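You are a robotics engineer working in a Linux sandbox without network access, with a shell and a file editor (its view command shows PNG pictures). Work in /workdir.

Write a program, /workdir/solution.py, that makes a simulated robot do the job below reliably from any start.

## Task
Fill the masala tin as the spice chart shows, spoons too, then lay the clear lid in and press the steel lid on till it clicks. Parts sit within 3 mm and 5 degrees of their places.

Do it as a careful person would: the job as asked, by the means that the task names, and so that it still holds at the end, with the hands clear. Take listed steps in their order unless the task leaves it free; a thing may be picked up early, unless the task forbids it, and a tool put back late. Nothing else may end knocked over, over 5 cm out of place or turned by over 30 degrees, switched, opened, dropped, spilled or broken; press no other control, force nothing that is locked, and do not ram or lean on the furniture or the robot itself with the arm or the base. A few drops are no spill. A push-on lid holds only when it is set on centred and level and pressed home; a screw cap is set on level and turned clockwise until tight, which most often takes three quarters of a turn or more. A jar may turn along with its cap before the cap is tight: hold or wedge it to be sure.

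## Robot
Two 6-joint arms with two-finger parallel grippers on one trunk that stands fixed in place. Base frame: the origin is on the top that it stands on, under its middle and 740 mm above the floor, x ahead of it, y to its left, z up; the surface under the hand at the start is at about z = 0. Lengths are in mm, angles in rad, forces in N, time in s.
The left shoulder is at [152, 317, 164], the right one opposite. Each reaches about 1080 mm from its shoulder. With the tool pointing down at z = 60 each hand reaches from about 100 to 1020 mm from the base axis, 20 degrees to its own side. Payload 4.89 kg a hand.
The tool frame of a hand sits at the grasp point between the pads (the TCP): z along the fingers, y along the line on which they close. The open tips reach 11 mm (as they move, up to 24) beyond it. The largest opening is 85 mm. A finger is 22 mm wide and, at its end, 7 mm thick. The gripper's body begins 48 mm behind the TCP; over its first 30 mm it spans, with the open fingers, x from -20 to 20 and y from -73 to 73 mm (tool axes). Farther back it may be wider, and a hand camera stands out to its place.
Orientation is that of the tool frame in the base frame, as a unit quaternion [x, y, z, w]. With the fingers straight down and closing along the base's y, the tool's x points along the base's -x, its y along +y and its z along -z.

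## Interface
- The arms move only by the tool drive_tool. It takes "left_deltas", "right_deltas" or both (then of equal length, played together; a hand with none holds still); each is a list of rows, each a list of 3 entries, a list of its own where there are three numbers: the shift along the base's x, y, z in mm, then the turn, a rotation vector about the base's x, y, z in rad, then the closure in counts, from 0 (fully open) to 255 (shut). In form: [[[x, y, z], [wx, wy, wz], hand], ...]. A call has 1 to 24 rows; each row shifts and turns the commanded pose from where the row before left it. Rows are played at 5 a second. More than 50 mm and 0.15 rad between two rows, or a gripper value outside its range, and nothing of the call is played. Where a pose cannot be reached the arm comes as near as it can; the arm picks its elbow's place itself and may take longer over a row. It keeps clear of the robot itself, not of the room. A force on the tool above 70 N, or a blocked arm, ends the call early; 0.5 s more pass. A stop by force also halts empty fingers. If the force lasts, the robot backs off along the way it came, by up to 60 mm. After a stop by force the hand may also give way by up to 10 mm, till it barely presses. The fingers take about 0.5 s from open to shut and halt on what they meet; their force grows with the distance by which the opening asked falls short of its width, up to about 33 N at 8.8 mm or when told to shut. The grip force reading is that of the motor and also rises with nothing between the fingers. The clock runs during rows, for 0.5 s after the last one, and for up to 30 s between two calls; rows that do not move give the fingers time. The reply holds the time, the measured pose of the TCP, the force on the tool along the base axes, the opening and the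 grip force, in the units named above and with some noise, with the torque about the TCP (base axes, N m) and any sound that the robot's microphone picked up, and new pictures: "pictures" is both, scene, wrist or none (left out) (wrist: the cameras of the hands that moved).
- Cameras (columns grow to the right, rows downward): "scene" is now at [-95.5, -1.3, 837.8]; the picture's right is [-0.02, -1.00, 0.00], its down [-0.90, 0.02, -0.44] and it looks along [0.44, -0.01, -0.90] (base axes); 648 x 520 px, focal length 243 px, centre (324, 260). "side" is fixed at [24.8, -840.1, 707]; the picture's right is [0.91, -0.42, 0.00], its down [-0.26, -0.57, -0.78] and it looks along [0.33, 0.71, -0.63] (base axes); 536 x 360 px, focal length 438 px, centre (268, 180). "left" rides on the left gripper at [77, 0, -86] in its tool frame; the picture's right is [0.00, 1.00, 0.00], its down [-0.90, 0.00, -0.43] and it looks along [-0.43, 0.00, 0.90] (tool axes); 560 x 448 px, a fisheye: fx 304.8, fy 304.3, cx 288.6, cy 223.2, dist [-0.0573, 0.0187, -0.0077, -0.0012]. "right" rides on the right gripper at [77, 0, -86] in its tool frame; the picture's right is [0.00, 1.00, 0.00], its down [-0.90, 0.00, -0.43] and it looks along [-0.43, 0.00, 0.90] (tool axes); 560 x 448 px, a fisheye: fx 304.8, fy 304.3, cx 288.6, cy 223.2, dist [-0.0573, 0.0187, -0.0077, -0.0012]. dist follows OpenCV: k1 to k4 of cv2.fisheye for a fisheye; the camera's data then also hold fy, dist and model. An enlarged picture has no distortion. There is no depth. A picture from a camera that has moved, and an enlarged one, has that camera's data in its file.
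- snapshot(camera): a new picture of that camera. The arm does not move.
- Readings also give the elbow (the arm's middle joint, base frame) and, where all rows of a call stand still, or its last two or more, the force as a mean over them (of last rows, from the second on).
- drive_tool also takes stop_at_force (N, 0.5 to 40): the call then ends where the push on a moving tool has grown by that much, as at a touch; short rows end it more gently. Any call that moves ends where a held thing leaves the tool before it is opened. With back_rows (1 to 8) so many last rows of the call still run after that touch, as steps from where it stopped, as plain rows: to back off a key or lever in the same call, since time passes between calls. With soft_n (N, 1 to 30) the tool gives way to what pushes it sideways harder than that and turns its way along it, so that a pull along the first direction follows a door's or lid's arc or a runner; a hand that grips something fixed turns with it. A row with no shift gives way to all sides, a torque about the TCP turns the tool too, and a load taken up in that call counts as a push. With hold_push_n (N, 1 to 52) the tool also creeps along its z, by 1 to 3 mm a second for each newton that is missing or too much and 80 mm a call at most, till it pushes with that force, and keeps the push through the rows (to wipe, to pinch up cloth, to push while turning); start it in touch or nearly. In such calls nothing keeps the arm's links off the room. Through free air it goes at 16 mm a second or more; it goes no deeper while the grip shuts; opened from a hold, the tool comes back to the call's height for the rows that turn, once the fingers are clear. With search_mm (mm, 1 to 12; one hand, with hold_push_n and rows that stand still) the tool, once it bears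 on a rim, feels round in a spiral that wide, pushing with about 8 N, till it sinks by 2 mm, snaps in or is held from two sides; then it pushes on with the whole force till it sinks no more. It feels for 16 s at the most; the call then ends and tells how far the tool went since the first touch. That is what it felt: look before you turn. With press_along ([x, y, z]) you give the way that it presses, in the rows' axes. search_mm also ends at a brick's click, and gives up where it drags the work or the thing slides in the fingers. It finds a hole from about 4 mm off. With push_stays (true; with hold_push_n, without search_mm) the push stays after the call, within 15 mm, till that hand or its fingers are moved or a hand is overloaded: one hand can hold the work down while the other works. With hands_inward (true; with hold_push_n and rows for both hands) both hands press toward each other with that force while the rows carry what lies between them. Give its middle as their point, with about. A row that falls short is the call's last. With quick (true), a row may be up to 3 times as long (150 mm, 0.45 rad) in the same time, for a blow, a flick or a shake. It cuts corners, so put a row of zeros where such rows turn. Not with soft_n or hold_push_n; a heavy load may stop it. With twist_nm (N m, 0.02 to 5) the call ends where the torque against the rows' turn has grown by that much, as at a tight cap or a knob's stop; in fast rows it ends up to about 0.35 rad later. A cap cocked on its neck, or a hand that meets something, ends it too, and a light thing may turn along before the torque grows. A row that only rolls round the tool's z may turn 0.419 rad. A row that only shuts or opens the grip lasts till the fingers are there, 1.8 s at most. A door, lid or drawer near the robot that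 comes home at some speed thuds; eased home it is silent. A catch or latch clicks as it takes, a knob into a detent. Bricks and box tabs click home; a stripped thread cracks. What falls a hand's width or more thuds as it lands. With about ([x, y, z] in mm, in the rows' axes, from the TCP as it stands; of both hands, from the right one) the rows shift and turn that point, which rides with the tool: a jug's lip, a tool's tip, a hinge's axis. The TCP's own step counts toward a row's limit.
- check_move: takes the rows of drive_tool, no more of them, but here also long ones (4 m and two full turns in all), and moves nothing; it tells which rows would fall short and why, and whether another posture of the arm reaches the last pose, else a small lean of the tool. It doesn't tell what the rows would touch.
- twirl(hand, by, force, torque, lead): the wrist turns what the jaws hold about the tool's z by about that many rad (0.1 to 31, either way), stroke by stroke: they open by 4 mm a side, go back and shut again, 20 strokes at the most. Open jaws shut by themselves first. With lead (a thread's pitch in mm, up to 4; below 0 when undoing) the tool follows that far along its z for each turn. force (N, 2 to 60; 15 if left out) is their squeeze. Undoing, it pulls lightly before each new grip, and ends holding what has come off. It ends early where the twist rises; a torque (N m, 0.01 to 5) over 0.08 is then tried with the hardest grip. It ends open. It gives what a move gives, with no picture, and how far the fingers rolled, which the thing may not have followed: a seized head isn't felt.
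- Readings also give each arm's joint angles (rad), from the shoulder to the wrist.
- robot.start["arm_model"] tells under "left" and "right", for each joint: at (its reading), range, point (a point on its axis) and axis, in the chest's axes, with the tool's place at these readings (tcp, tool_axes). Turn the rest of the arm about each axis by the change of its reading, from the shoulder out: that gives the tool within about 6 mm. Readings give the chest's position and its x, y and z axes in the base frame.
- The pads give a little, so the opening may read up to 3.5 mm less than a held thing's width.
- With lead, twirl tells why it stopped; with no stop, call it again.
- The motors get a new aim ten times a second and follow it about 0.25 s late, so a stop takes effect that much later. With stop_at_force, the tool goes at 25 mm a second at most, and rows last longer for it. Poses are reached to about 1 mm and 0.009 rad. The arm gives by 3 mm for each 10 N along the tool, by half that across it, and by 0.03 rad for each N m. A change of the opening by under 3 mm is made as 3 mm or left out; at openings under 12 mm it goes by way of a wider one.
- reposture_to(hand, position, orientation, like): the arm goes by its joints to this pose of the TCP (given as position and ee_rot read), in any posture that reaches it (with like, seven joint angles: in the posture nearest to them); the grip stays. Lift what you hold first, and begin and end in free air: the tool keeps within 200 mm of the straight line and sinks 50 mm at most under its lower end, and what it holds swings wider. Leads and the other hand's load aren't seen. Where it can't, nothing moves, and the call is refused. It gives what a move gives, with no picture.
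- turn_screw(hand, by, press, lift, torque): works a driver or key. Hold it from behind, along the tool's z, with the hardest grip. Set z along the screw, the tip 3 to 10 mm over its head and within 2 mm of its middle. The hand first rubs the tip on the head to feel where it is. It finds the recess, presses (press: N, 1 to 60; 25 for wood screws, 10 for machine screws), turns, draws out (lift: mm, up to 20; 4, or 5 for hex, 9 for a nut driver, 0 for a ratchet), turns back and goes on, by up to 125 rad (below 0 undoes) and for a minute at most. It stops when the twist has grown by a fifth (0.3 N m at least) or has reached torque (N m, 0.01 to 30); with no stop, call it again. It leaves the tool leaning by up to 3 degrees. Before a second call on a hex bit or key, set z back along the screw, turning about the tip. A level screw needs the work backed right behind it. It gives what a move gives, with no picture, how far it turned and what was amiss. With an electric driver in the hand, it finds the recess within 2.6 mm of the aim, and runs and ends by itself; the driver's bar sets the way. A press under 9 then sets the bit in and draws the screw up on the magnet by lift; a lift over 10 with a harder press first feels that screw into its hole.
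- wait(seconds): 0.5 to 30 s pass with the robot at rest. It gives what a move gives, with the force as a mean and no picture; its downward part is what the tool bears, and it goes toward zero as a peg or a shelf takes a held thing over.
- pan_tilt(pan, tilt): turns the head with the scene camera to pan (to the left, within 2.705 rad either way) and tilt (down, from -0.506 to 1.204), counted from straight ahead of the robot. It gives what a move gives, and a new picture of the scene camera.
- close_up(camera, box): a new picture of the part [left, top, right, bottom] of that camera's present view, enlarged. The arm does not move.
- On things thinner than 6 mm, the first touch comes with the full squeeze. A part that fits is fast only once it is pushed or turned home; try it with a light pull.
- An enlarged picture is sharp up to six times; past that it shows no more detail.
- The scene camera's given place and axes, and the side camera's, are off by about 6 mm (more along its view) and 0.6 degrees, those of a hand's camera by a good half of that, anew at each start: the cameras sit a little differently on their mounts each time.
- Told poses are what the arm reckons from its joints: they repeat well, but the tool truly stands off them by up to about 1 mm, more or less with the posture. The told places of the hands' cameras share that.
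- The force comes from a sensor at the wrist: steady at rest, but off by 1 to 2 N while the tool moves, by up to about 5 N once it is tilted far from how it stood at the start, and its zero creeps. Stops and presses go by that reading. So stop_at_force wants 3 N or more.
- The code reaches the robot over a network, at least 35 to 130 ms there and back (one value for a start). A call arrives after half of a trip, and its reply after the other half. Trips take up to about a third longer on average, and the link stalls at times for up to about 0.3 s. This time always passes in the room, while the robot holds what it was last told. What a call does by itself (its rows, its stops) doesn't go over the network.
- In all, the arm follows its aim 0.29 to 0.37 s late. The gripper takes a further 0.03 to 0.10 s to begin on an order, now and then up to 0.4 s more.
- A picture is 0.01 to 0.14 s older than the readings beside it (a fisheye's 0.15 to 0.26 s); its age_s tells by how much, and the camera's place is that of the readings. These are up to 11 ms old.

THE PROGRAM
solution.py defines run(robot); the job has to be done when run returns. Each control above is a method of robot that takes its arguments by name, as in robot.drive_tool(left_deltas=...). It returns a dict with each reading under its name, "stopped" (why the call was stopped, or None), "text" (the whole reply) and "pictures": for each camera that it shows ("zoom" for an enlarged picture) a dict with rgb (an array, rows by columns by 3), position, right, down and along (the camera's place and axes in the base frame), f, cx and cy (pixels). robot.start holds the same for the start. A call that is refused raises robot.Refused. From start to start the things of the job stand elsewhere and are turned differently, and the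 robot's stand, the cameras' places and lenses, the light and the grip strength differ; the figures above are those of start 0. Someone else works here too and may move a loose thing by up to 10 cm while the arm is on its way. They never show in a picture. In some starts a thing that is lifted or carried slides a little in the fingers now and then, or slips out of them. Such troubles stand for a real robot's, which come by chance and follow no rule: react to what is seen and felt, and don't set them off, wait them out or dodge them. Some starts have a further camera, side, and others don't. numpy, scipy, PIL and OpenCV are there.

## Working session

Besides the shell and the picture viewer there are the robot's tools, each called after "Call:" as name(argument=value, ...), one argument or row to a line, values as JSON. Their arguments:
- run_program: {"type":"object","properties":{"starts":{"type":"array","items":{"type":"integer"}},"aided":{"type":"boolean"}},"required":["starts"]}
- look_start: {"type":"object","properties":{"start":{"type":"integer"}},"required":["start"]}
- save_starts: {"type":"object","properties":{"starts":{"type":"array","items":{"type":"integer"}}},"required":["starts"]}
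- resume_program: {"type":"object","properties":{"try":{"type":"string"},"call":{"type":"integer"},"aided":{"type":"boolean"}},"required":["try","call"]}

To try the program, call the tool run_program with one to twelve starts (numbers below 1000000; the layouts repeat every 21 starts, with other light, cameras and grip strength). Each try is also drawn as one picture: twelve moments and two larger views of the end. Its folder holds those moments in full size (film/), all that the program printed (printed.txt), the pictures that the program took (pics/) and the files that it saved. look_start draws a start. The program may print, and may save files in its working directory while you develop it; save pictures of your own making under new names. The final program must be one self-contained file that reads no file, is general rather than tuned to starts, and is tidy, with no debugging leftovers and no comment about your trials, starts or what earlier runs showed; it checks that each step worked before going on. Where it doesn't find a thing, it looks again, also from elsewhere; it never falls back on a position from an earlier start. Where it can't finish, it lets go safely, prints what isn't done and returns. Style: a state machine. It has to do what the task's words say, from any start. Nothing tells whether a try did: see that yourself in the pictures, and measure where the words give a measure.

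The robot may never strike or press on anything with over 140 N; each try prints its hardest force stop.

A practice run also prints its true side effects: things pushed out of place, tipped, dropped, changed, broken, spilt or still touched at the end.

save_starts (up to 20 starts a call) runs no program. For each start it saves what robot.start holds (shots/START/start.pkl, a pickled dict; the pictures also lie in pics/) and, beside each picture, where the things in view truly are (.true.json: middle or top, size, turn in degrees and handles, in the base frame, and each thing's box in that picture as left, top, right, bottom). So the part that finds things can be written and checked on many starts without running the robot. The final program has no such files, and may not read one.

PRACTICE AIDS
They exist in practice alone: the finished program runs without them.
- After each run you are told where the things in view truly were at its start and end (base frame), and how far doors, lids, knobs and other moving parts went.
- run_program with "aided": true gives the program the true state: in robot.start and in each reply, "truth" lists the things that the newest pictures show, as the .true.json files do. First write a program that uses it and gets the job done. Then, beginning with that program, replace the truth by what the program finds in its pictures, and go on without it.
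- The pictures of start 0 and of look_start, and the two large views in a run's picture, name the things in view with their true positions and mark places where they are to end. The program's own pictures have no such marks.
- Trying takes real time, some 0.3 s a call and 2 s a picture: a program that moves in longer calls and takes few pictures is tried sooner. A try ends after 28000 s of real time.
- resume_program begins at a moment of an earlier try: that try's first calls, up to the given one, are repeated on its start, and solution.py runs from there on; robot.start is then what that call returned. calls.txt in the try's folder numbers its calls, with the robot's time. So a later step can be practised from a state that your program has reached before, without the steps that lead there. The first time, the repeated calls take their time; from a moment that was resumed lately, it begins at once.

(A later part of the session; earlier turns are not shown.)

Call:
run_program(
  starts=[164,165,166,167,169,170,171,172,173,174,175,176],
)

```text
start 164: the program ran to its end; ended at 597 s after 416 calls; force stops 0; side effects: none; picture: runs/080_start164/film.png
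truly, at the start (base frame, mm): masala tin middle [329.0, 96.0, 33.0], turned -94.0 degrees; salt cup middle [374.0, -198.0, 20.0], turned 79.0 degrees; turmeric cup middle [92.0, -34.0, 20.0], turned 4.0 degrees; mustard cup middle [504.0, 351.0, 20.0], turned 66.0 degrees; coriander cup middle [183.0, 200.0, 20.0], turned 169.0 degrees; chilli cup middle [316.0, 248.0, 20.0], turned -162.0 degrees; cardamom cup middle [465.0, -76.0, 20.0], turned 60.0 degrees; cumin cup middle [411.0, 245.0, 20.0], turned 155.0 degrees; spice spoon middle [303.0, 333.0, 5.0], turned -30.0 degrees; spice spoon middle [373.0, 367.0, 5.0], turned 19.0 degrees; clear inner lid middle [324.0, 539.0, 9.0], turned 96.0 degrees; masala tin lid middle [153.0, -253.0, 18.0], turned -174.0 degrees; spice chart middle [645.0, -41.0, 133.0], turned -97.0 degrees; masala tin leaflet middle [663.0, 359.0, 133.0], turned -94.0 degrees
truly, at the end (base frame, mm): masala tin middle [330.0, 95.0, 33.0], turned -93.0 degrees; salt cup middle [331.0, 96.0, 24.0], turned 114.0 degrees; turmeric cup middle [270.0, 100.0, 24.0], turned -83.0 degrees; mustard cup middle [295.0, 46.0, 24.0], turned 103.0 degrees; coriander cup middle [356.0, 41.0, 24.0], turned 150.0 degrees; chilli cup middle [391.0, 90.0, 24.0], turned -97.0 degrees; cardamom cup middle [364.0, 144.0, 24.0], turned 69.0 degrees; cumin cup middle [305.0, 150.0, 24.0], turned 64.0 degrees; spice spoon middle [391.0, 90.0, 33.0], turned -94.0 degrees; spice spoon middle [270.0, 102.0, 33.0], turned -95.0 degrees; clear inner lid middle [330.0, 95.0, 53.0], turned 13.0 degrees; masala tin lid middle [330.0, 95.0, 72.0], turned -156.0 degrees; masala tin leaflet middle [663.0, 359.0, 133.0], turned -94.0 degrees
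The tin is filled and closed.

start 165: the program ran to its end; ended at 702 s after 470 calls; force stops 0; side effects: none; picture: runs/080_start165/film.png
truly, at the start (base frame, mm): masala tin middle [320.0, 129.0, 33.0], turned -102.0 degrees; salt cup middle [119.0, 56.0, 20.0], turned -131.0 degrees; turmeric cup middle [485.0, 141.0, 20.0], turned 137.0 degrees; mustard cup middle [530.0, 294.0, 20.0], turned -14.0 degrees; coriander cup middle [246.0, 327.0, 20.0], turned -48.0 degrees; chilli cup middle [114.0, 157.0, 20.0], turned -118.0 degrees; cardamom cup middle [332.0, -67.0, 20.0], turned -103.0 degrees; cumin cup middle [439.0, -79.0, 20.0], turned -2.0 degrees; spice spoon middle [467.0, 353.0, 5.0], turned -140.0 degrees; spice spoon middle [527.0, 524.0, 5.0], turned -60.0 degrees; clear inner lid middle [270.0, 516.0, 9.0], turned 39.0 degrees; masala tin lid middle [234.0, -251.0, 18.0], turned -104.0 degrees; spice chart middle [601.0, -183.0, 133.0], turned -111.0 degrees; masala tin leaflet middle [691.0, 324.0, 133.0], turned -101.0 degrees
truly, at the end (base frame, mm): masala tin middle [320.0, 129.0, 33.0], turned -101.0 degrees; salt cup middle [321.0, 129.0, 24.0], turned -126.0 degrees; turmeric cup middle [261.0, 141.0, 24.0], turned 124.0 degrees; mustard cup middle [280.0, 83.0, 24.0], turned 27.0 degrees; coriander cup middle [340.0, 71.0, 24.0], turned -97.0 degrees; chilli cup middle [380.0, 116.0, 24.0], turned -72.0 degrees; cardamom cup middle [361.0, 174.0, 24.0], turned -109.0 degrees; cumin cup middle [301.0, 187.0, 24.0], turned 63.0 degrees; spice spoon middle [380.0, 116.0, 33.0], turned -102.0 degrees; spice spoon middle [261.0, 142.0, 33.0], turned -101.0 degrees; clear inner lid middle [320.0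, 129.0, 53.0], turned -44.0 degrees; masala tin lid middle [320.0, 129.0, 72.0], turned -66.0 degrees
The tin is filled and closed.

start 166: the program ran to its end; ended at 672 s after 461 calls; force stops 0; side effects: none; picture: runs/080_start166/film.png
truly, at the start (base frame, mm): masala tin middle [321.0, 114.0, 33.0], turned 81.0 degrees; salt cup middle [60.0, 106.0, 20.0], turned -51.0 degrees; turmeric cup middle [439.0, -213.0, 20.0], turned -79.0 degrees; mustard cup middle [479.0, 426.0, 20.0], turned 157.0 degrees; coriander cup middle [180.0, 285.0, 20.0], turned -20.0 degrees; chilli cup middle [355.0, 357.0, 20.0], turned 0.0 degrees; cardamom cup middle [455.0, -87.0, 20.0], turned 129.0 degrees; cumin cup middle [481.0, 31.0, 20.0], turned 84.0 degrees; spice spoon middle [365.0, 567.0, 5.0], turned 40.0 degrees; spice spoon middle [494.0, 138.0, 5.0], turned 72.0 degrees; clear inner lid middle [223.0, 536.0, 9.0], turned 168.0 degrees; masala tin lid middle [171.0, -190.0, 18.0], turned 98.0 degrees; spice chart middle [619.0, -116.0, 133.0], turned -96.0 degrees; masala tin leaflet middle [688.0, 329.0, 133.0], turned -95.0 degrees
truly, at the end (base frame, mm): masala tin middle [323.0, 115.0, 33.0], turned 82.0 degrees; salt cup middle [323.0, 115.0, 24.0], turned 1.0 degrees; turmeric cup middle [262.0, 122.0, 24.0], turned 67.0 degrees; mustard cup middle [285.0, 66.0, 24.0], turned 178.0 degrees; coriander cup middle [347.0, 59.0, 24.0], turned -34.0 degrees; chilli cup middle [383.0, 108.0, 24.0], turned -6.0 degrees; cardamom cup middle [358.0, 162.0, 24.0], turned 138.0 degrees; cumin cup middle [298.0, 171.0, 24.0], turned 35.0 degrees; spice spoon middle [262.0, 123.0, 33.0], turned -97.0 degrees; spice spoon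 middle [382.0, 108.0, 33.0], turned -97.0 degrees; clear inner lid middle [322.0, 114.0, 53.0], turned 88.0 degrees; masala tin lid middle [323.0, 115.0, 72.0], turned 116.0 degrees
put: stopped in row 7 (left hand): the held thing left the tool; the commanded pose is now the measured one
The tin is filled and closed.

start 167: the program ran to its end; ended at 686 s after 459 calls; force stops 0; side effects: none; picture: runs/080_start167/film.png
truly, at the start (base frame, mm): masala tin middle [331.0, -90.0, 33.0], turned -91.0 degrees; salt cup middle [366.0, -262.0, 20.0], turned 112.0 degrees; turmeric cup middle [70.0, -145.0, 20.0], turned 89.0 degrees; mustard cup middle [331.0, 95.0, 20.0], turned 145.0 degrees; coriander cup middle [499.0, -70.0, 20.0], turned -162.0 degrees; chilli cup middle [151.0, -98.0, 20.0], turned -5.0 degrees; cardamom cup middle [489.0, 66.0, 20.0], turned -85.0 degrees; cumin cup middle [488.0, -168.0, 20.0], turned 74.0 degrees; spice spoon middle [415.0, 54.0, 5.0], turned 71.0 degrees; spice spoon middle [488.0, 363.0, 5.0], turned 65.0 degrees; clear inner lid middle [151.0, 177.0, 9.0], turned 51.0 degrees; masala tin lid middle [297.0, -448.0, 18.0], turned -85.0 degrees; spice chart middle [651.0, -230.0, 133.0], turned -95.0 degrees; masala tin leaflet middle [675.0, 146.0, 133.0], turned -95.0 degrees
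truly, at the end (base frame, mm): masala tin middle [332.0, -90.0, 33.0], turned -91.0 degrees; salt cup middle [333.0, -90.0, 24.0], turned 166.0 degrees; turmeric cup middle [272.0, -87.0, 24.0], turned 10.0 degrees; mustard cup middle [299.0, -142.0, 24.0], turned 65.0 degrees; coriander cup middle [360.0, -144.0, 24.0], turned 125.0 degrees; chilli cup middle [392.0, -94.0, 24.0], turned -44.0 degrees; cardamom cup middle [366.0, -40.0, 24.0], turned -21.0 degrees; cumin cup middle [305.0, -36.0, 24.0], turned -20.0 degrees; spice spoon middle [393.0, -94.0, 33.0], turned -94.0 degrees; spice spoon middle [273.0, -86.0, 33.0], turned -94.0 degrees; clear inner lid middle [332.0, -90.0, 53.0], turned 42.0 degrees; masala tin lid middle [332.0, -90.0, 72.0], turned -21.0 degrees
put: the spoon has slipped out
grasp: the fingers did not close on the spoon
The tin is filled and closed.

start 169: the program ran to its end; ended at 738 s after 524 calls; force stops 0; side effects: none; picture: runs/080_start169/film.png
truly, at the start (base frame, mm): masala tin middle [276.0, 186.0, 33.0], turned -96.0 degrees; salt cup middle [292.0, -178.0, 20.0], turned 54.0 degrees; turmeric cup middle [109.0, 22.0, 20.0], turned -161.0 degrees; mustard cup middle [420.0, 549.0, 20.0], turned 149.0 degrees; coriander cup middle [445.0, 171.0, 20.0], turned 36.0 degrees; chilli cup middle [214.0, 345.0, 20.0], turned -109.0 degrees; cardamom cup middle [222.0, 0.0, 20.0], turned 123.0 degrees; cumin cup middle [362.0, -2.0, 20.0], turned 158.0 degrees; spice spoon middle [480.0, 447.0, 5.0], turned -5.0 degrees; spice spoon middle [382.0, 412.0, 5.0], turned 160.0 degrees; clear inner lid middle [246.0, 589.0, 9.0], turned 83.0 degrees; masala tin lid middle [90.0, -210.0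, 18.0], turned 163.0 degrees; spice chart middle [583.0, -80.0, 133.0], turned -91.0 degrees
truly, at the end (base frame, mm): masala tin middle [276.0, 186.0, 33.0], turned -96.0 degrees; salt cup middle [275.0, 186.0, 24.0], turned 161.0 degrees; turmeric cup middle [216.0, 192.0, 24.0], turned -149.0 degrees; mustard cup middle [240.0, 138.0, 24.0], turned 153.0 degrees; coriander cup middle [300.0, 131.0, 24.0], turned -1.0 degrees; chilli cup middle [337.0, 179.0, 24.0], turned -159.0 degrees; cardamom cup middle [312.0, 234.0, 24.0], turned -151.0 degrees; cumin cup middle [251.0, 241.0, 24.0], turned 112.0 degrees; spice spoon middle [217.0, 194.0, 33.0], turned -97.0 degrees; spice spoon middle [337.0, 178.0, 33.0], turned -96.0 degrees; clear inner lid middle [276.0, 186.0, 53.0], turned -17.0 degrees; masala tin lid middle [276.0, 186.0, 72.0], turned -123.0 degrees; masala tin leaflet middle [653.0, 424.0, 133.0], turned -93.0 degrees
put: stopped in row 5 (right hand): the held thing left the tool; the commanded pose is now the measured one
put: stopped in row 10 (left hand): the held thing left the tool; the commanded pose is now the measured one
put: stopped in row 5 (left hand): the held thing left the tool; the commanded pose is now the measured one
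The tin is filled and closed.

start 170: the program ran to its end; ended at 879 s after 586 calls; force stops 0; side effects: none; picture: runs/080_start170/film.png
truly, at the start (base frame, mm): masala tin middle [293.0, 140.0, 33.0], turned -101.0 degrees; salt cup middle [298.0, -62.0, 20.0], turned -100.0 degrees; turmeric cup middle [429.0, -82.0, 20.0], turned 62.0 degrees; mustard cup middle [465.0, 570.0, 20.0], turned -35.0 degrees; coriander cup middle [109.0, 280.0, 20.0], turned -41.0 degrees; chilli cup middle [553.0, 457.0, 20.0], turned 115.0 degrees; cardamom cup middle [428.0, 36.0, 20.0], turned -141.0 degrees; cumin cup middle [192.0, -31.0, 20.0], turned -10.0 degrees; spice spoon middle [477.0, 200.0, 5.0], turned 28.0 degrees; spice spoon middle [352.0, 588.0, 5.0], turned 171.0 degrees; clear inner lid middle [329.0, 421.0, 9.0], turned -109.0 degrees; masala tin lid middle [176.0, -214.0, 18.0], turned 147.0 degrees; spice chart middle [570.0, -189.0, 133.0], turned -99.0 degrees; masala tin leaflet middle [695.0, 326.0, 133.0], turned -104.0 degrees
truly, at the end (base frame, mm): masala tin middle [294.0, 140.0, 33.0], turned -100.0 degrees; salt cup middle [294.0, 141.0, 24.0], turned -84.0 degrees; turmeric cup middle [236.0, 153.0, 24.0], turned -176.0 degrees; mustard cup middle [253.0, 96.0, 24.0], turned -33.0 degrees; coriander cup middle [312.0, 83.0, 24.0], turned -45.0 degrees; chilli cup middle [353.0, 127.0, 24.0], turned 98.0 degrees; cardamom cup middle [334.0, 185.0, 24.0], turned 129.0 degrees; cumin cup middle [276.0, 198.0, 24.0], turned 141.0 degrees; spice spoon middle [353.0, 128.0, 33.0], turned -102.0 degrees; spice spoon middle [235.0, 155.0, 33.0], turned -102.0 degrees; clear inner lid middle [294.0,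 140.0, 53.0], turned -167.0 degrees; masala tin lid middle [294.0, 140.0, 72.0], turned 174.0 degrees
put: stopped in row 15 (left hand): the held thing left the tool; the commanded pose is now the measured one
put: stopped in row 17 (left hand): the held thing left the tool; the commanded pose is now the measured one
The tin is filled and closed.

start 171: the program ran to its end; ended at 723 s after 487 calls; force stops 0; side effects: none; picture: runs/080_start171/film.png
truly, at the start (base frame, mm): masala tin middle [331.0, 136.0, 33.0], turned 171.0 degrees; salt cup middle [368.0, -52.0, 20.0], turned -60.0 degrees; turmeric cup middle [136.0, 87.0, 20.0], turned 75.0 degrees; mustard cup middle [513.0, 319.0, 20.0], turned 83.0 degrees; coriander cup middle [180.0, 245.0, 20.0], turned 160.0 degrees; chilli cup middle [297.0, 338.0, 20.0], turned -19.0 degrees; cardamom cup middle [251.0, -29.0, 20.0], turned -134.0 degrees; cumin cup middle [114.0, 3.0, 20.0], turned -112.0 degrees; spice spoon middle [528.0, 449.0, 5.0], turned 25.0 degrees; spice spoon middle [440.0, 314.0, 5.0], turned -160.0 degrees; clear inner lid middle [330.0, 583.0, 9.0], turned 9.0 degrees; masala tin lid middle [141.0, -189.0, 18.0], turned 173.0 degrees; spice chart middle [592.0, -114.0, 133.0], turned -110.0 degrees; masala tin leaflet middle [683.0, 342.0, 133.0], turned -103.0 degrees
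truly, at the end (base frame, mm): masala tin middle [332.0, 136.0, 33.0], turned 172.0 degrees; salt cup middle [332.0, 136.0, 24.0], turned -41.0 degrees; turmeric cup middle [273.0, 149.0, 24.0], turned 116.0 degrees; mustard cup middle [291.0, 91.0, 24.0], turned 129.0 degrees; coriander cup middle [351.0, 79.0, 24.0], turned 144.0 degrees; chilli cup middle [391.0, 123.0, 24.0], turned -83.0 degrees; cardamom cup middle [373.0, 180.0, 24.0], turned -156.0 degrees; cumin cup middle [313.0, 194.0, 24.0], turned -64.0 degrees; spice spoon middle [272.0, 150.0, 33.0], turned -103.0 degrees; spice spoon middle [392.0, 123.0, 33.0], turned -102.0 degrees; clear inner lid middle [332.0, 136.0, 53.0], turned -78.0 degrees; masala tin lid middle [332.0, 136.0, 72.0], turned -175.0 degrees
put: stopped in row 15 (left hand): the held thing left the tool; the commanded pose is now the measured one
put: stopped in row 6 (left hand): the held thing left the tool; the commanded pose is now the measured one
The tin is filled and closed.

start 172: the program ran to its end; ended at 857 s after 631 calls; force stops 0; side effects: none; picture: runs/080_start172/film.png
truly, at the start (base frame, mm): masala tin middle [301.0, -101.0, 33.0], turned -97.0 degrees; salt cup middle [460.0, -239.0, 20.0], turned -72.0 degrees; turmeric cup middle [75.0, -132.0, 20.0], turned -169.0 degrees; mustard cup middle [524.0, 183.0, 20.0], turned -78.0 degrees; coriander cup middle [280.0, 106.0, 20.0], turned 109.0 degrees; chilli cup middle [131.0, 18.0, 20.0], turned -52.0 degrees; cardamom cup middle [84.0, -262.0, 20.0], turned -175.0 degrees; cumin cup middle [463.0, -86.0, 20.0], turned 122.0 degrees; spice spoon middle [375.0, 125.0, 5.0], turned 14.0 degrees; spice spoon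 middle [470.0, 321.0, 5.0], turned 68.0 degrees; clear inner lid middle [313.0, 323.0, 9.0], turned -93.0 degrees; masala tin lid middle [272.0, -481.0, 18.0], turned -31.0 degrees; spice chart middle [628.0, -311.0, 133.0], turned -95.0 degrees; masala tin leaflet middle [675.0, 82.0, 133.0], turned -99.0 degrees
truly, at the end (base frame, mm): masala tin middle [302.0, -101.0, 33.0], turned -96.0 degrees; salt cup middle [302.0, -101.0, 24.0], turned -45.0 degrees; turmeric cup middle [242.0, -95.0, 24.0], turned 94.0 degrees; mustard cup middle [327.0, -157.0, 24.0], turned -134.0 degrees; coriander cup middle [278.0, -46.0, 24.0], turned 62.0 degrees; chilli cup middle [362.0, -109.0, 24.0], turned -92.0 degrees; cardamom cup middle [338.0, -53.0, 24.0], turned 125.0 degrees; cumin cup middle [266.0, -150.0, 24.0], turned 144.0 degrees; spice spoon middle [362.0, -108.0, 33.0], turned -97.0 degrees; spice spoon middle [242.0, -95.0, 33.0], turned -97.0 degrees; clear inner lid middle [302.0, -102.0, 53.0], turned -153.0 degrees; masala tin lid middle [302.0, -101.0, 72.0], turned 38.0 degrees; spice chart middle [628.0, -311.0, 133.0], turned -95.0 degrees
put: stopped in row 21 (left hand): the held thing left the tool; the commanded pose is now the measured one
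grasp: the fingers did not close on the salt cup
grasp: the fingers did not close on the coriander cup
The tin is filled and closed.

start 173: the program ran to its end; ended at 649 s after 424 calls; force stops 0; side effects: none; picture: runs/080_start173/film.png
truly, at the start (base frame, mm): masala tin middle [290.0, -43.0, 33.0], turned -86.0 degrees; salt cup middle [156.0, -217.0, 20.0], turned -146.0 degrees; turmeric cup middle [483.0, -340.0, 20.0], turned 111.0 degrees; mustard cup middle [95.0, -78.0, 20.0], turned 0.0 degrees; coriander cup middle [278.0, 169.0, 20.0], turned 123.0 degrees; chilli cup middle [481.0, 276.0, 20.0], turned -88.0 degrees; cardamom cup middle [373.0, -224.0, 20.0], turned -79.0 degrees; cumin cup middle [486.0, -172.0, 20.0], turned 144.0 degrees; spice spoon middle [442.0, -40.0, 5.0], turned 99.0 degrees; spice spoon middle [450.0, 212.0, 5.0], turned -5.0 degrees; clear inner lid middle [290.0, 344.0, 9.0], turned 65.0 degrees; masala tin lid middle [296.0, -487.0, 18.0], turned -7.0 degrees; masala tin leaflet middle [640.0, 212.0, 133.0], turned -89.0 degrees; spice chart middle [650.0, -177.0, 133.0], turned -91.0 degrees
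truly, at the end (base frame, mm): masala tin middle [291.0, -43.0, 33.0], turned -86.0 degrees; salt cup middle [290.0, -42.0, 24.0], turned -142.0 degrees; turmeric cup middle [231.0, -44.0, 24.0], turned -67.0 degrees; mustard cup middle [261.0, -96.0, 24.0], turned -49.0 degrees; coriander cup middle [321.0, -95.0, 24.0], turned 102.0 degrees; chilli cup middle [351.0, -42.0, 24.0], turned -73.0 degrees; cardamom cup middle [320.0, 10.0, 24.0], turned -51.0 degrees; cumin cup middle [259.0, 9.0, 24.0], turned -123.0 degrees; spice spoon middle [351.0, -43.0, 33.0], turned -89.0 degrees; spice spoon middle [230.0, -43.0, 33.0], turned -90.0 degrees; clear inner lid middle [290.0, -43.0, 53.0], turned -47.0 degrees; masala tin lid middle [291.0, -43.0, 72.0], turned 82.0 degrees
The tin is filled and closed.

start 174: the program ran to its end; ended at 588 s after 419 calls; force stops 0; side effects: none; picture: runs/080_start174/film.png
truly, at the start (base frame, mm): masala tin middle [331.0, -83.0, 33.0], turned -83.0 degrees; salt cup middle [544.0, -323.0, 20.0], turned 146.0 degrees; turmeric cup middle [173.0, -221.0, 20.0], turned -150.0 degrees; mustard cup middle [513.0, 75.0, 20.0], turned -97.0 degrees; coriander cup middle [499.0, -58.0, 20.0], turned -69.0 degrees; chilli cup middle [283.0, 96.0, 20.0], turned -71.0 degrees; cardamom cup middle [395.0, -272.0, 20.0], turned 29.0 degrees; cumin cup middle [509.0, -178.0, 20.0], turned -173.0 degrees; spice spoon middle [390.0, 257.0, 5.0], turned -92.0 degrees; spice spoon middle [380.0, 67.0, 5.0], turned -85.0 degrees; clear inner lid middle [255.0, 258.0, 9.0], turned -88.0 degrees; masala tin lid middle [369.0, -473.0, 18.0], turned 20.0 degrees; masala tin leaflet middle [650.0, 195.0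, 133.0], turned -82.0 degrees; spice chart middle [721.0, -186.0, 133.0], turned -81.0 degrees
truly, at the end (base frame, mm): masala tin middle [332.0, -83.0, 33.0], turned -83.0 degrees; salt cup middle [331.0, -83.0, 24.0], turned -178.0 degrees; turmeric cup middle [273.0, -90.0, 24.0], turned 169.0 degrees; mustard cup middle [309.0, -139.0, 24.0], turned -179.0 degrees; coriander cup middle [369.0, -131.0, 24.0], turned -136.0 degrees; chilli cup middle [392.0, -75.0, 24.0], turned -13.0 degrees; cardamom cup middle [355.0, -28.0, 24.0], turned 69.0 degrees; cumin cup middle [295.0, -34.0, 24.0], turned -72.0 degrees; spice spoon middle [272.0, -89.0, 33.0], turned -83.0 degrees; spice spoon middle [392.0, -74.0, 33.0], turned -82.0 degrees; clear inner lid middle [332.0, -82.0, 53.0], turned 167.0 degrees; masala tin lid middle [332.0, -83.0, 72.0], turned 89.0 degrees
The tin is filled and closed.

start 175: the program ran to its end; ended at 600 s after 435 calls; force stops 0; side effects: none; picture: runs/080_start175/film.png
truly, at the start (base frame, mm): masala tin middle [299.0, 49.0, 33.0], turned -95.0 degrees; salt cup middle [401.0, -116.0, 20.0], turned 27.0 degrees; turmeric cup middle [130.0, -31.0, 20.0], turned -118.0 degrees; mustard cup middle [441.0, 328.0, 20.0], turned 73.0 degrees; coriander cup middle [345.0, 292.0, 20.0], turned 177.0 degrees; chilli cup middle [490.0, 4.0, 20.0], turned -156.0 degrees; cardamom cup middle [203.0, 281.0, 20.0], turned -121.0 degrees; cumin cup middle [442.0, -280.0, 20.0], turned 46.0 degrees; spice spoon middle [446.0, 88.0, 5.0], turned -114.0 degrees; spice spoon middle [428.0, 429.0, 5.0], turned -91.0 degrees; clear inner lid middle [261.0, 479.0, 9.0], turned -119.0 degrees; masala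 tin lid middle [193.0, -239.0, 18.0], turned 21.0 degrees; spice chart middle [639.0, -151.0, 133.0], turned -95.0 degrees; masala tin leaflet middle [660.0, 272.0, 133.0], turned -96.0 degrees
truly, at the end (base frame, mm): masala tin middle [301.0, 50.0, 33.0], turned -94.0 degrees; salt cup middle [302.0, 50.0, 24.0], turned 52.0 degrees; turmeric cup middle [242.0, 54.0, 24.0], turned 83.0 degrees; mustard cup middle [267.0, 0.0, 24.0], turned 110.0 degrees; coriander cup middle [327.0, -5.0, 24.0], turned 125.0 degrees; chilli cup middle [362.0, 45.0, 24.0], turned -115.0 degrees; cardamom cup middle [335.0, 99.0, 24.0], turned -106.0 degrees; cumin cup middle [275.0, 104.0, 24.0], turned 147.0 degrees; spice spoon middle [363.0, 45.0, 33.0], turned -95.0 degrees; spice spoon middle [241.0, 56.0, 33.0], turned -95.0 degrees; clear inner lid middle [301.0, 49.0, 53.0], turned 163.0 degrees; masala tin lid middle [301.0, 50.0, 72.0], turned 33.0 degrees
The tin is filled and closed.

start 176: the program ran to its end; ended at 636 s after 442 calls; force stops 0; side effects: none; picture: runs/080_start176/film.png
truly, at the start (base frame, mm): masala tin middle [266.0, 82.0, 33.0], turned -105.0 degrees; salt cup middle [385.0, -144.0, 20.0], turned 12.0 degrees; turmeric cup middle [103.0, 158.0, 20.0], turned -51.0 degrees; mustard cup middle [404.0, 278.0, 20.0], turned -102.0 degrees; coriander cup middle [442.0, 159.0, 20.0], turned 14.0 degrees; chilli cup middle [131.0, 291.0, 20.0], turned -55.0 degrees; cardamom cup middle [442.0, 38.0, 20.0], turned -109.0 degrees; cumin cup middle [293.0, -82.0, 20.0], turned 179.0 degrees; spice spoon middle [433.0, -35.0, 5.0], turned -47.0 degrees; spice spoon middle [510.0, 403.0, 5.0], turned -122.0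 degrees; clear inner lid middle [362.0, 490.0, 9.0], turned -61.0 degrees; masala tin lid middle [46.0, -204.0, 18.0], turned -10.0 degrees; spice chart middle [567.0, -133.0, 133.0], turned -102.0 degrees; masala tin leaflet middle [678.0, 250.0, 133.0], turned -106.0 degrees
truly, at the end (base frame, mm): masala tin middle [267.0, 82.0, 33.0], turned -105.0 degrees; salt cup middle [267.0, 83.0, 24.0], turned 50.0 degrees; turmeric cup middle [209.0, 96.0, 24.0], turned 154.0 degrees; mustard cup middle [227.0, 38.0, 24.0], turned -61.0 degrees; coriander cup middle [286.0, 25.0, 24.0], turned 157.0 degrees; chilli cup middle [327.0, 68.0, 24.0], turned -10.0 degrees; cardamom cup middle [309.0, 127.0, 24.0], turned -52.0 degrees; cumin cup middle [251.0, 140.0, 24.0], turned -142.0 degrees; spice spoon middle [326.0, 68.0, 33.0], turned -104.0 degrees; spice spoon middle [209.0, 98.0, 33.0], turned -103.0 degrees; clear inner lid middle [268.0, 82.0, 53.0], turned -139.0 degrees; masala tin lid middle [267.0, 82.0, 72.0], turned 11.0 degrees
put: stopped in row 14 (left hand): the held thing left the tool; the commanded pose is now the measured one
The tin is filled and closed.
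```

```bash
cd /workdir && ls runs/080_start172/pics | grep png | tr '\n' ' '; cat src/4b_chart.py; cat src/4a_vision.py
```

```text
000_left.png 000_right.png 000_scene.png 000_side.png 001_scene.png 012_scene.png 013_scene.png 014_scene.png 015_zoom.png 016_scene.png 021_left.png 024_left.png 028_left.png 031_left.png 035_left.png 042_right.png 045_right.png 049_right.png 052_right.png 056_right.png 060_right.png 064_right.png 067_right.png 071_right.png 075_right.png 081_left.png 088_right.png 093_right.png 095_right.png 099_right.png 102_right.png 114_right.png 121_left.png 123_left.png 126_left.png 136_left.png 139_left.png 143_left.png 146_left.png 149_left.png 156_right.png 160_right.png 164_right.png 166_right.png 174_right.png 179_right.png 181_right.png 194_right.png 198_right.png 203_right.png 205_right.png 208_right.png 212_right.png 222_right.png 227_right.png 229_right.png 232_right.png 235_right.png 245_right.png 249_right.png 252_right.png 259_right.png 262_right.png 265_right.png 268_right.png 272_right.png 275_right.png 278_right.png 281_right.png 284_right.png 287_right.png 291_right.png 294_right.png 297_right.png 301_right.png 306_right.png 310_right.png 312_right.png 317_right.png 319_right.png 325_right.png 328_right.png 332_right.png 334_right.png 336_right.png 340_right.png 343_right.png 353_right.png 357_right.png 361_right.png 366_right.png 372_right.png 379_left.png 381_left.png 384_left.png 388_left.png 398_left.png 402_left.png 405_left.png 409_left.png 416_left.png 419_left.png 423_left.png 429_left.png 433_left.png 435_left.png 439_left.png 442_left.png 451_left.png 454_left.png 458_left.png 465_left.png 468_left.png 474_right.png 476_right.png 480_right.png 484_right.png 493_right.png 497_right.png 503_left.png 506_left.png 509_left.png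 512_left.png 521_left.png 525_left.png 528_left.png 532_left.png 536_left.png 545_left.png 548_left.png 552_left.png 556_left.png 566_left.png 570_left.png 573_left.png 585_left.png 589_left.png 591_left.png 596_left.png 599_left.png 602_left.png 612_left.png 623_left.png 629_right.png 631_right.png 645_right.png 650_right.png 652_right.png 656_right.png 659_right.png 662_right.png 670_right.png 

# ---------------------------------------------------------------------------------- reading the chart

CHART_WIDTH, LEAFLET_WIDTH = 300.0, 420.0
CHART_MIDDLE, CHART_RING, CHART_DISC = 139.5, 84.0, 38.0
SPICE_COLOURS = {
    "salt": (180, 182, 182), "chilli": (141, 43, 34), "coriander": (154, 136, 91), "mustard": (38, 33, 34),
    "turmeric": (167, 130, 24), "cumin": (92, 66, 44), "cardamom": (96, 122, 59)}


def name_spices(colours, weights=1):
    """The spice for each of seven log colours, judged against each other."""
    known, colours = np.log(np.array(list(SPICE_COLOURS.values())) + 8), np.array(colours)
    offsets = (colours - colours.mean(0))[:, None] - (known - known.mean(0))
    costs = length(tint(offsets)) ** 2 + 0.5 * offsets.mean(-1) ** 2
    return [list(SPICE_COLOURS)[index] for index in linear_sum_assignment((costs.T * weights).T)[1]]


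def sheet_fit(view, width, feet, yaw, inset):
    """For each foot, how much whiter each edge of a sheet that stands there is inside than outside."""
    sheet = Board(width, np.zeros(3), yaw)
    whiteness, seen = [], True
    for margin in (-inset, inset):
        corners = sheet.corners(margin)
        border = np.linspace(corners, np.roll(corners, 1, 0), 10)[1:-1].reshape(-1, 3)
        colours, plain = view.sample(feet[:, None] + border)
        whiteness.append(colours.min(-1))
        seen &= plain
    return (np.tanh((whiteness[0] - whiteness[1]) / 0.4) * seen).reshape(len(feet), -1, 4).mean(1)


def fit_board(views, rough, rise=0):
    """A board lined up closely with its sheet's edges; rise makes up for a camera that is not calibrated."""
    board = rough
    for step, span in ((5, range(-6, 7)), (2, range(-3, 4)), (1, range(-2, 3))):
        feet = board.foot + step * np.array(list(product(span, span, range(-rise, rise + 1))))
        yaws = board.yaw + step * np.linspace(-0.01, 0.01, 7)
        fits = [[sheet_fit(view, board.width, feet, yaw, step + 1) for yaw in yaws] for view in views]
        strays = length(feet - rough.foot) + 300 * np.abs(yaws - rough.yaw)[:, None]
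        scores = np.mean(fits, (0, 3)) - 0.0005 * strays
        turn, index = np.unravel_index(np.argmax(scores), scores.shape)
        board = Board(board.width, feet[index], yaws[turn])
    return board


def find_boards(view, table):
    """The spice chart and the leaflet, or nothing if either is not in view."""
    feet, boards = turned(grid([250, -700], [750, 700], 9).reshape(-1, 3).T[..., None], table.yaw), []
    for width in (LEAFLET_WIDTH, CHART_WIDTH):
        yaws = table.yaw + np.radians(np.arange(-16, 17, 4))
        fits = np.array([sheet_fit(view, width, feet, yaw, 10) for yaw in yaws])
        scores = (fits.mean(-1) + fits.min(-1)) / 2
        turn, index = np.unravel_index(np.argmax(scores), scores.shape)
        if scores[turn, index] < 0.3:
            return []
        boards.append(fit_board([view], Board(width, feet[index], yaws[turn])))
        feet = feet[apart(feet, boards[0].foot) > CHART_WIDTH]
    return boards[::-1]


def read_chart(view, chart):
    """The spice in each slot and the slots with a spoon; slot 0 is the middle, then clockwise from the top."""
    chart, colours, icons = fit_board([view], chart, rise=3), [], []
    disc = grid([-1, -1], [1, 1], 0.05).reshape(-1, 3)
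    disc = disc[length(disc) < 0.8]
    icon = (np.abs(disc[:, 0]) < 0.5) & (np.abs(disc[:, 1] + 0.55) < 0.15)
    for middle in [np.zeros(3), *(CHART_RING * heading(np.pi / 2 - around(6)))]:
        right, up, _ = (middle + CHART_DISC * disc).T
        samples, seen = view.sample(chart.point(right, CHART_MIDDLE + up)[None])
        if not seen.all():
            return None
        colours.append(np.median(samples[0], 0))
        icons.append((length(samples[0, icon] - colours[-1]) > 0.4).mean())
    with_spoon = np.flatnonzero(np.array(icons) > 0.2).tolist()
    return (name_spices(colours), with_spoon) if len(with_spoon) == COUNTS[SPOON] else None


# ---------------------------------------------------------------------------------- finding and measuring parts

EDGE_STEP = 0.05  # the change of log colour over a pixel that makes half an edge
CUP_INNER_EDGE = (1.6, 1.5)  # how far inside and under the outer one it runs
SEARCH_GRAIN = 1.3  # the largest size of a pixel at which small parts are looked for


def edge_field(view, points):
    """Over a grid: how clear an edge there is, with twice the angle of its normal as a phase; and what is seen."""
    colours, seen = view.sample(points)
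    colours = cv2.GaussianBlur(colours, None, 0.6)
    slopes = sum(unit * np.gradient(colours, axis=axis) for axis, unit in enumerate((1, 1j)))
    slopes *= np.clip(view.grain(points) / length(points[1, 0] - points[0, 0]), 1, 2.5)[..., None]
    edges = (slopes ** 2).mean(-1) / ((np.abs(slopes) ** 2).mean(-1) + EDGE_STEP ** 2)
    return ndimage.gaussian_filter((edges * seen).astype(np.complex64), 0.8), seen


def match(view, thing, reach, pitch):
    """Slides a part's contour about its place; returns the places, how well it fits at each, and at which yaw."""
    half, span = int(thing.kind.radius / pitch) + 2, int(reach / pitch)
    points = thing.place + pitch * grid([-half - span] * 2, [half + span + 1] * 2, 1) + thing.rim_height * UP
    edges, seen = edge_field(view, points)
    scores, yaws = [], thing.yaw + around(36 if thing.kind is SPOON else 1)
    for yaw in yaws:
        contour, normals = replace(thing, place=np.zeros(3), yaw=yaw).contour()
        cells = tuple(np.round(half - contour[:, :2] / pitch).astype(int).T)
        kernel = np.zeros((2 * half + 1,) * 2, np.complex64)
        np.add.at(kernel, cells, np.exp(-2j * bearing(normals)) / len(contour))
        visible = fftconvolve(seen.astype(np.float32), np.abs(kernel), "valid")
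        scores.append(fftconvolve(edges, kernel, "valid").real / np.maximum(visible, 0.4))
    places = points[half:-half, half:-half] - thing.rim_height * UP
    return places, np.max(scores, 0), yaws[np.argmax(scores, 0)]


def edge_clearness(colours, spacing):
    """From 0 to 1, how clear an edge there is along rows of colours that have so many samples to a pixel."""
    slopes = length(ndimage.gaussian_filter1d(colours, spacing / 2, axis=1, order=1)) * spacing / np.sqrt(3)
    return ndimage.gaussian_filter1d(slopes / (slopes + EDGE_STEP), spacing / 3, axis=1)


def trace(view, thing):
    """Where the edge lies along each normal of a part's contour: points, normals, offsets, and clearness.

    Both edges of a cup's thin rim count together; of the edges of other rims, the outer one is taken.
    """
    points, normals = thing.contour()
    edges, outward = (((0, 0), CUP_INNER_EDGE), 0) if thing.kind is CUP else (((0, 0),), 0.35)
    grain = float(np.median(view.grain(points)))
    reach, step = max(2.0, 2.5 * grain), grain / 3
    offsets = np.arange(-reach - 3 * grain, reach + 3 * grain, step)
    along, clearness = np.cross(UP, normals)[:, None] * max(grain, 0.6), 0
    for inward, lower in edges:
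        rays = points[:, None] + normals[:, None] * (offsets[:, None] - inward) - lower * UP
        colours = np.mean([view.sample(rays + side * along)[0] for side in (-1, 0, 1)], 0)
        clearness += edge_clearness(colours, grain / step) / len(edges)
    crests = (clearness == ndimage.maximum_filter1d(clearness, 3, axis=1)) & (np.abs(offsets) < reach)
    peaks = np.argmax((crests * clearness * (1 + outward * offsets / reach))[:, 1:-1], 1) + 1
    rows, seen = np.arange(len(peaks)), view.sample(rays)[1].all(1)
    before, at, after = (clearness[rows, peaks + shift] for shift in (-1, 0, 1))
    found = offsets[peaks] + step * np.clip((after - before) / (4 * at - 2 * before - 2 * after + 1e-9), -0.5, 0.5)
    weights = np.clip(4 * at - 1.2, 0, 1) * crests[rows, peaks]
    return points[seen], normals[seen], found[seen], weights[seen]


def refine(view, thing):
    """Fits a part to the edges near its contour; returns it and the share of its contour that they bear out."""
    thing, share, loose = replace(thing), 0.0, view.slack > 0
    for _ in range(3):
        points, normals, offsets, weights = trace(view, thing)
        seen = len(points) / len(thing.contour()[0])
        if seen < 0.1:
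            return thing, 0.0
        sight = points - view.position
        rise, turn = -(normals * sight).sum(1) / sight[:, 2], np.cross(points - thing.place, normals)[:, 2] / 20
        effects = np.column_stack([normals[:, :2], rise * loose, turn, np.full(len(points), not loose)])
        stiffness = np.diag([0.05, 0.05, 0.05, 0.05, 0.04 * len(points) / seen])
        tolerance, change = max(0.6, 0.9 * float(np.median(view.grain(points)))), np.zeros(5)
        for widen in (3, 2, 1.5, 1.5):
            trust = weights / (1 + ((offsets - effects @ change) / (widen * tolerance)) ** 2) ** 2
            change = np.linalg.solve(effects.T * trust @ effects + stiffness, effects.T * trust @ offsets)
        thing.place, thing.yaw = thing.place + change[:3], thing.yaw + change[3] / 20
        share = (weights * (np.abs(offsets - effects @ change) < 1.5 * tolerance)).mean() * min(1, seen / 0.25)
    return thing, share


def measure(view, thing, reach=7, least_score=0.3, least_share=0.45):
    """The part as this view shows it, if it is within reach of where it should be."""
    fits = []
    for height in np.linspace(-view.slack, view.slack, 2 * int(view.slack / 2) + 1):
        raised = replace(thing, place=thing.place + height * UP)
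        places, scores, yaws = match(view, raised, reach, 1.0)
        best = np.unravel_index(np.argmax(scores - 0.03 * length(places - thing.place) / reach), scores.shape)
        fits.append((scores[best], replace(thing, place=places[best], yaw=yaws[best])))
    score, found = max(fits, key=lambda fit: fit[0])
    found, share = refine(view, found)
    return found if score > least_score and share > least_share else None


def measure_held(view, thing):
    """The same for a part in the fingers; of a spoon, only the two ends show between the pads."""
    if thing.kind is not SPOON:
        return measure(view, thing, 13)
    step, ahead = 0.2, heading(thing.yaw)
    along, slides = np.arange(-36, 36, step), np.arange(-12, 12, step)
    line = thing.place + SPOON.height * UP + along[:, None] * ahead
    colours = view.sample(line + np.linspace(-2, 2, 7)[:, None, None] * np.cross(UP, ahead))[0].mean(0)
    clearness = edge_clearness(colours[None], view.grain(thing.place) / step)[0]
    scores = sum(np.interp(slides + end, along, clearness) for end in (-SPOON.radius, SPOON.radius)) / 2
    best = np.argmax(scores - 0.015 * np.abs(slides))
    return replace(thing, place=thing.place + slides[best] * ahead) if scores[best] > 0.35 else None


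def is_bare(colour):
    """Whether a colour, taken against the table's, is that of the table in light or shade."""
    return (length(tint(colour)) < 0.06) & (colour.mean(-1) < 0.3)


def spice_colour(view, cup):
    return view.colour(cup.circle(11, (SPICE_TOP + CUP.height) / 2))


def looks_right(view, thing):
    """Whether the colours within a part's contour are those of its kind."""
    kind, loose = thing.kind, thing.place[2] == 0
    if kind is CUP:
        return not is_bare(spice_colour(view, thing))
    if kind is SPOON:
        ahead = heading(thing.yaw)
        body = [view.colour(thing.circle(5, 8) - BOWL_OFFSET * ahead), view.colour(thing.circle(2, 10) + 11 * ahead)]
        steel = all(length(tint(colour)) < 0.35 and not is_bare(colour) for colour in body)
        return steel and (is_bare(view.colour(thing.circle(25, 0))) or not loose)
    disc = view.colour(thing.circle(55, kind.rim[1]))
    if kind is CLEAR_LID:
        return not loose or length(tint(disc)) < 0.1 and not is_bare(view.colour(thing.circle(6, kind.height)))
    knob = view.colour(thing.circle(6, kind.rim[1] + STEEL_LID.height - STEEL_LID.rim[1]))
    darker = (disc - knob).mean()
    return not is_bare(disc) and (darker > 0.5 if kind is STEEL_LID else darker < 0.5)


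def well_seen(view, thing):
    near = view.grain(thing.place) < (SEARCH_GRAIN if thing.kind is not TIN else 5)
    steep = view.position[2] - thing.place[2] - thing.rim_height > 0.4 * apart(view.position, thing.place)
    needed = 0.85 if thing.kind is SPOON and not thing.fallen else 0.55
    return near and steep and view.sees(thing.contour()[0]).mean() > needed


def unblocked(view, world, thing):
    """A view less the tin, where that stands before a part on the table."""
    return view.without(tin for tin in world.all(TIN) if thing.place[2] == 0
                        and apart(tin.place, view.position) < apart(thing.place, view.position) + 25
                        and apart(tin.place, thing.place) > TIN.radius)


def measurable(view, thing):
    grazing = thing.flipped and view.position[2] < apart(view.position, thing.place)
    return not thing.tilt and not grazing and view.sees(thing.contour()[0]).mean() > 0.3


def spot(view, world, kind, centre, reach, fallen=False):
    """Yields parts of a kind near a centre that the world does not hold yet.

    A fallen part is also looked for inside others, and a fallen spoon on less evidence, as it gets examined.
    """
    score, share = {CUP: (0.52, 0.45), SPOON: (0.45, 0.6) if fallen else (0.5, 0.8)}.get(kind, (0.42, 0.45))
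    areas = [(view.without(world.loose() + world.boards), centre, reach, score)]
    areas += [(view, host.place + SEATS[host.kind, kind] * UP, play(host.kind, kind), score if kind is CUP else 0.62)
              for host in world.things
              if fallen and (host.kind, kind) in SEATS and apart(host.place, centre) < reach + host.kind.radius]
    for shown, middle, reach, score in areas:
        places, scores, yaws = match(shown, Thing(kind, middle), reach, np.clip(kind.radius / 15, 1.4, 3))
        peaks = (scores == ndimage.maximum_filter(scores, 9)) & (scores > 0.35) & (world.table.inset(places) > -20)
        for index in np.argsort(-scores[peaks])[:20]:
            thing = Thing(kind, places[peaks][index], yaws[peaks][index], fallen=fallen)
            known = any(apart(other.place, thing.place) < 1.8 * kind.rim[0] for other in world.all(kind))
            if known or world.support(kind, thing.place) != middle[2] or not well_seen(shown, thing):
                continue
            found = measure(shown, thing, 4, score, share)
            if found and world.could_hold(found):
                found.place[2] = middle[2]
                if looks_right(shown, found):
                    yield found


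def locate(view, world, thing, carried=()):
    """The part where it should be, or else nearby, where it may have been moved with what it carries."""
    with world.changed([thing, *carried]):
        nearby = spot(view, world, thing.kind, thing.place, 140) if carried or thing.place[2] == 0 else iter(())
        return measure(view, thing) or next(nearby, None)


def side_up(views, spoon):
    """The spoon, lying that way up for which views from different sides agree on its place."""
    fits = [(1.8, None)]
    for flipped in (False, True):
        found = [fit for fit in (measure(view, replace(spoon, flipped=flipped), 12) for view in views) if fit]
        if len(found) > 1:
            places = np.array([fit.place for fit in found])
            middle = np.median(places, 0)
            fits.append((np.median(apart(places, middle)), replace(found[0], place=middle, fallen=False, tilt=0.0)))
    return min(fits, key=lambda fit: fit[0])[1]


def take_stock(view, world, kinds, strayed=()):
    """Measures the loose parts of these kinds again and adds missing ones; returns those gone from their place.

    The strayed kinds are also looked for inside other parts.
    """
    gone = []
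    for kind in kinds:
        count = COUNTS[kind]
        for thing in world.all(kind):
            shown = view.without([other for other in world.loose() + world.boards if other is not thing])
            if thing.place[2] == 0 and kind is not TIN and well_seen(shown, thing):
                found = measure(shown, thing)
                thing.misses = 0 if found else thing.misses + 1
                if found:
                    thing.place, thing.yaw = found.place, found.yaw
                    thing.colours += [spice_colour(shown, thing)] if kind is CUP else []
                elif thing.misses > 1 or not looks_right(shown, thing):
                    gone.append(thing)
        if len(world.all(kind)) < count:
            reach = 420 if kind is not TIN else 700
            for found in spot(view, world, kind, view.position * [1, 1, 0], reach, kind in strayed):
                found.colours = [spice_colour(view, found)] if kind is CUP else []
                world.things.append(found)
                if len(world.all(kind)) == count:
                    break
    return gone


def name_cups(world):
    cups = world.all(CUP)
    colours = np.nan_to_num([np.nanmedian(cup.colours, 0) for cup in cups])
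    weights = [min(len(cup.colours), 4) for cup in cups]
    for cup, spice in zip(cups, name_spices(colours, weights)):
        cup.spice = spice


def fit_camera(sightings):
    """How a hand's camera is shifted and turned on its mount, and how far the views then still disagree.

    A sighting is a view, the tool's axes at the time, and the tin as that view shows it.
    """
    rays = []
    for view, axes, tin in sightings:
        points, normals, offsets, weights = trace(view, tin)
        rays.append((view.position, axes, (points + normals * offsets[:, None] - view.position) @ axes, weights))

    def misfits(unknowns):
        shift, turn, middle = np.split(unknowns, [3, 6])
        rows = []
        for position, axes, sight, weights in rays:
            camera, sight = position + axes @ shift, Rotation.from_rotvec(turn).apply(sight) @ axes.T
            points = camera + sight * (TIN.rim[1] - camera[2]) / sight[:, 2:]
            rows.append((apart(points, middle) - TIN.rim[0]) * weights)
        return rows

    spreads = np.array([4, 4, 4, 0.005, 0.005, 0.0005])  # a round rim tells nothing of a roll about the tool's z
    fit = least_squares(lambda unknowns: np.concatenate([*misfits(unknowns), unknowns[:6] / spreads]),
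                        np.r_[np.zeros(6), sightings[0][2].place[:2]], loss="soft_l1", f_scale=0.5, x_scale="jac")
    return fit.x[:6], max(np.median(np.abs(row)) for row in misfits(fit.x))
```

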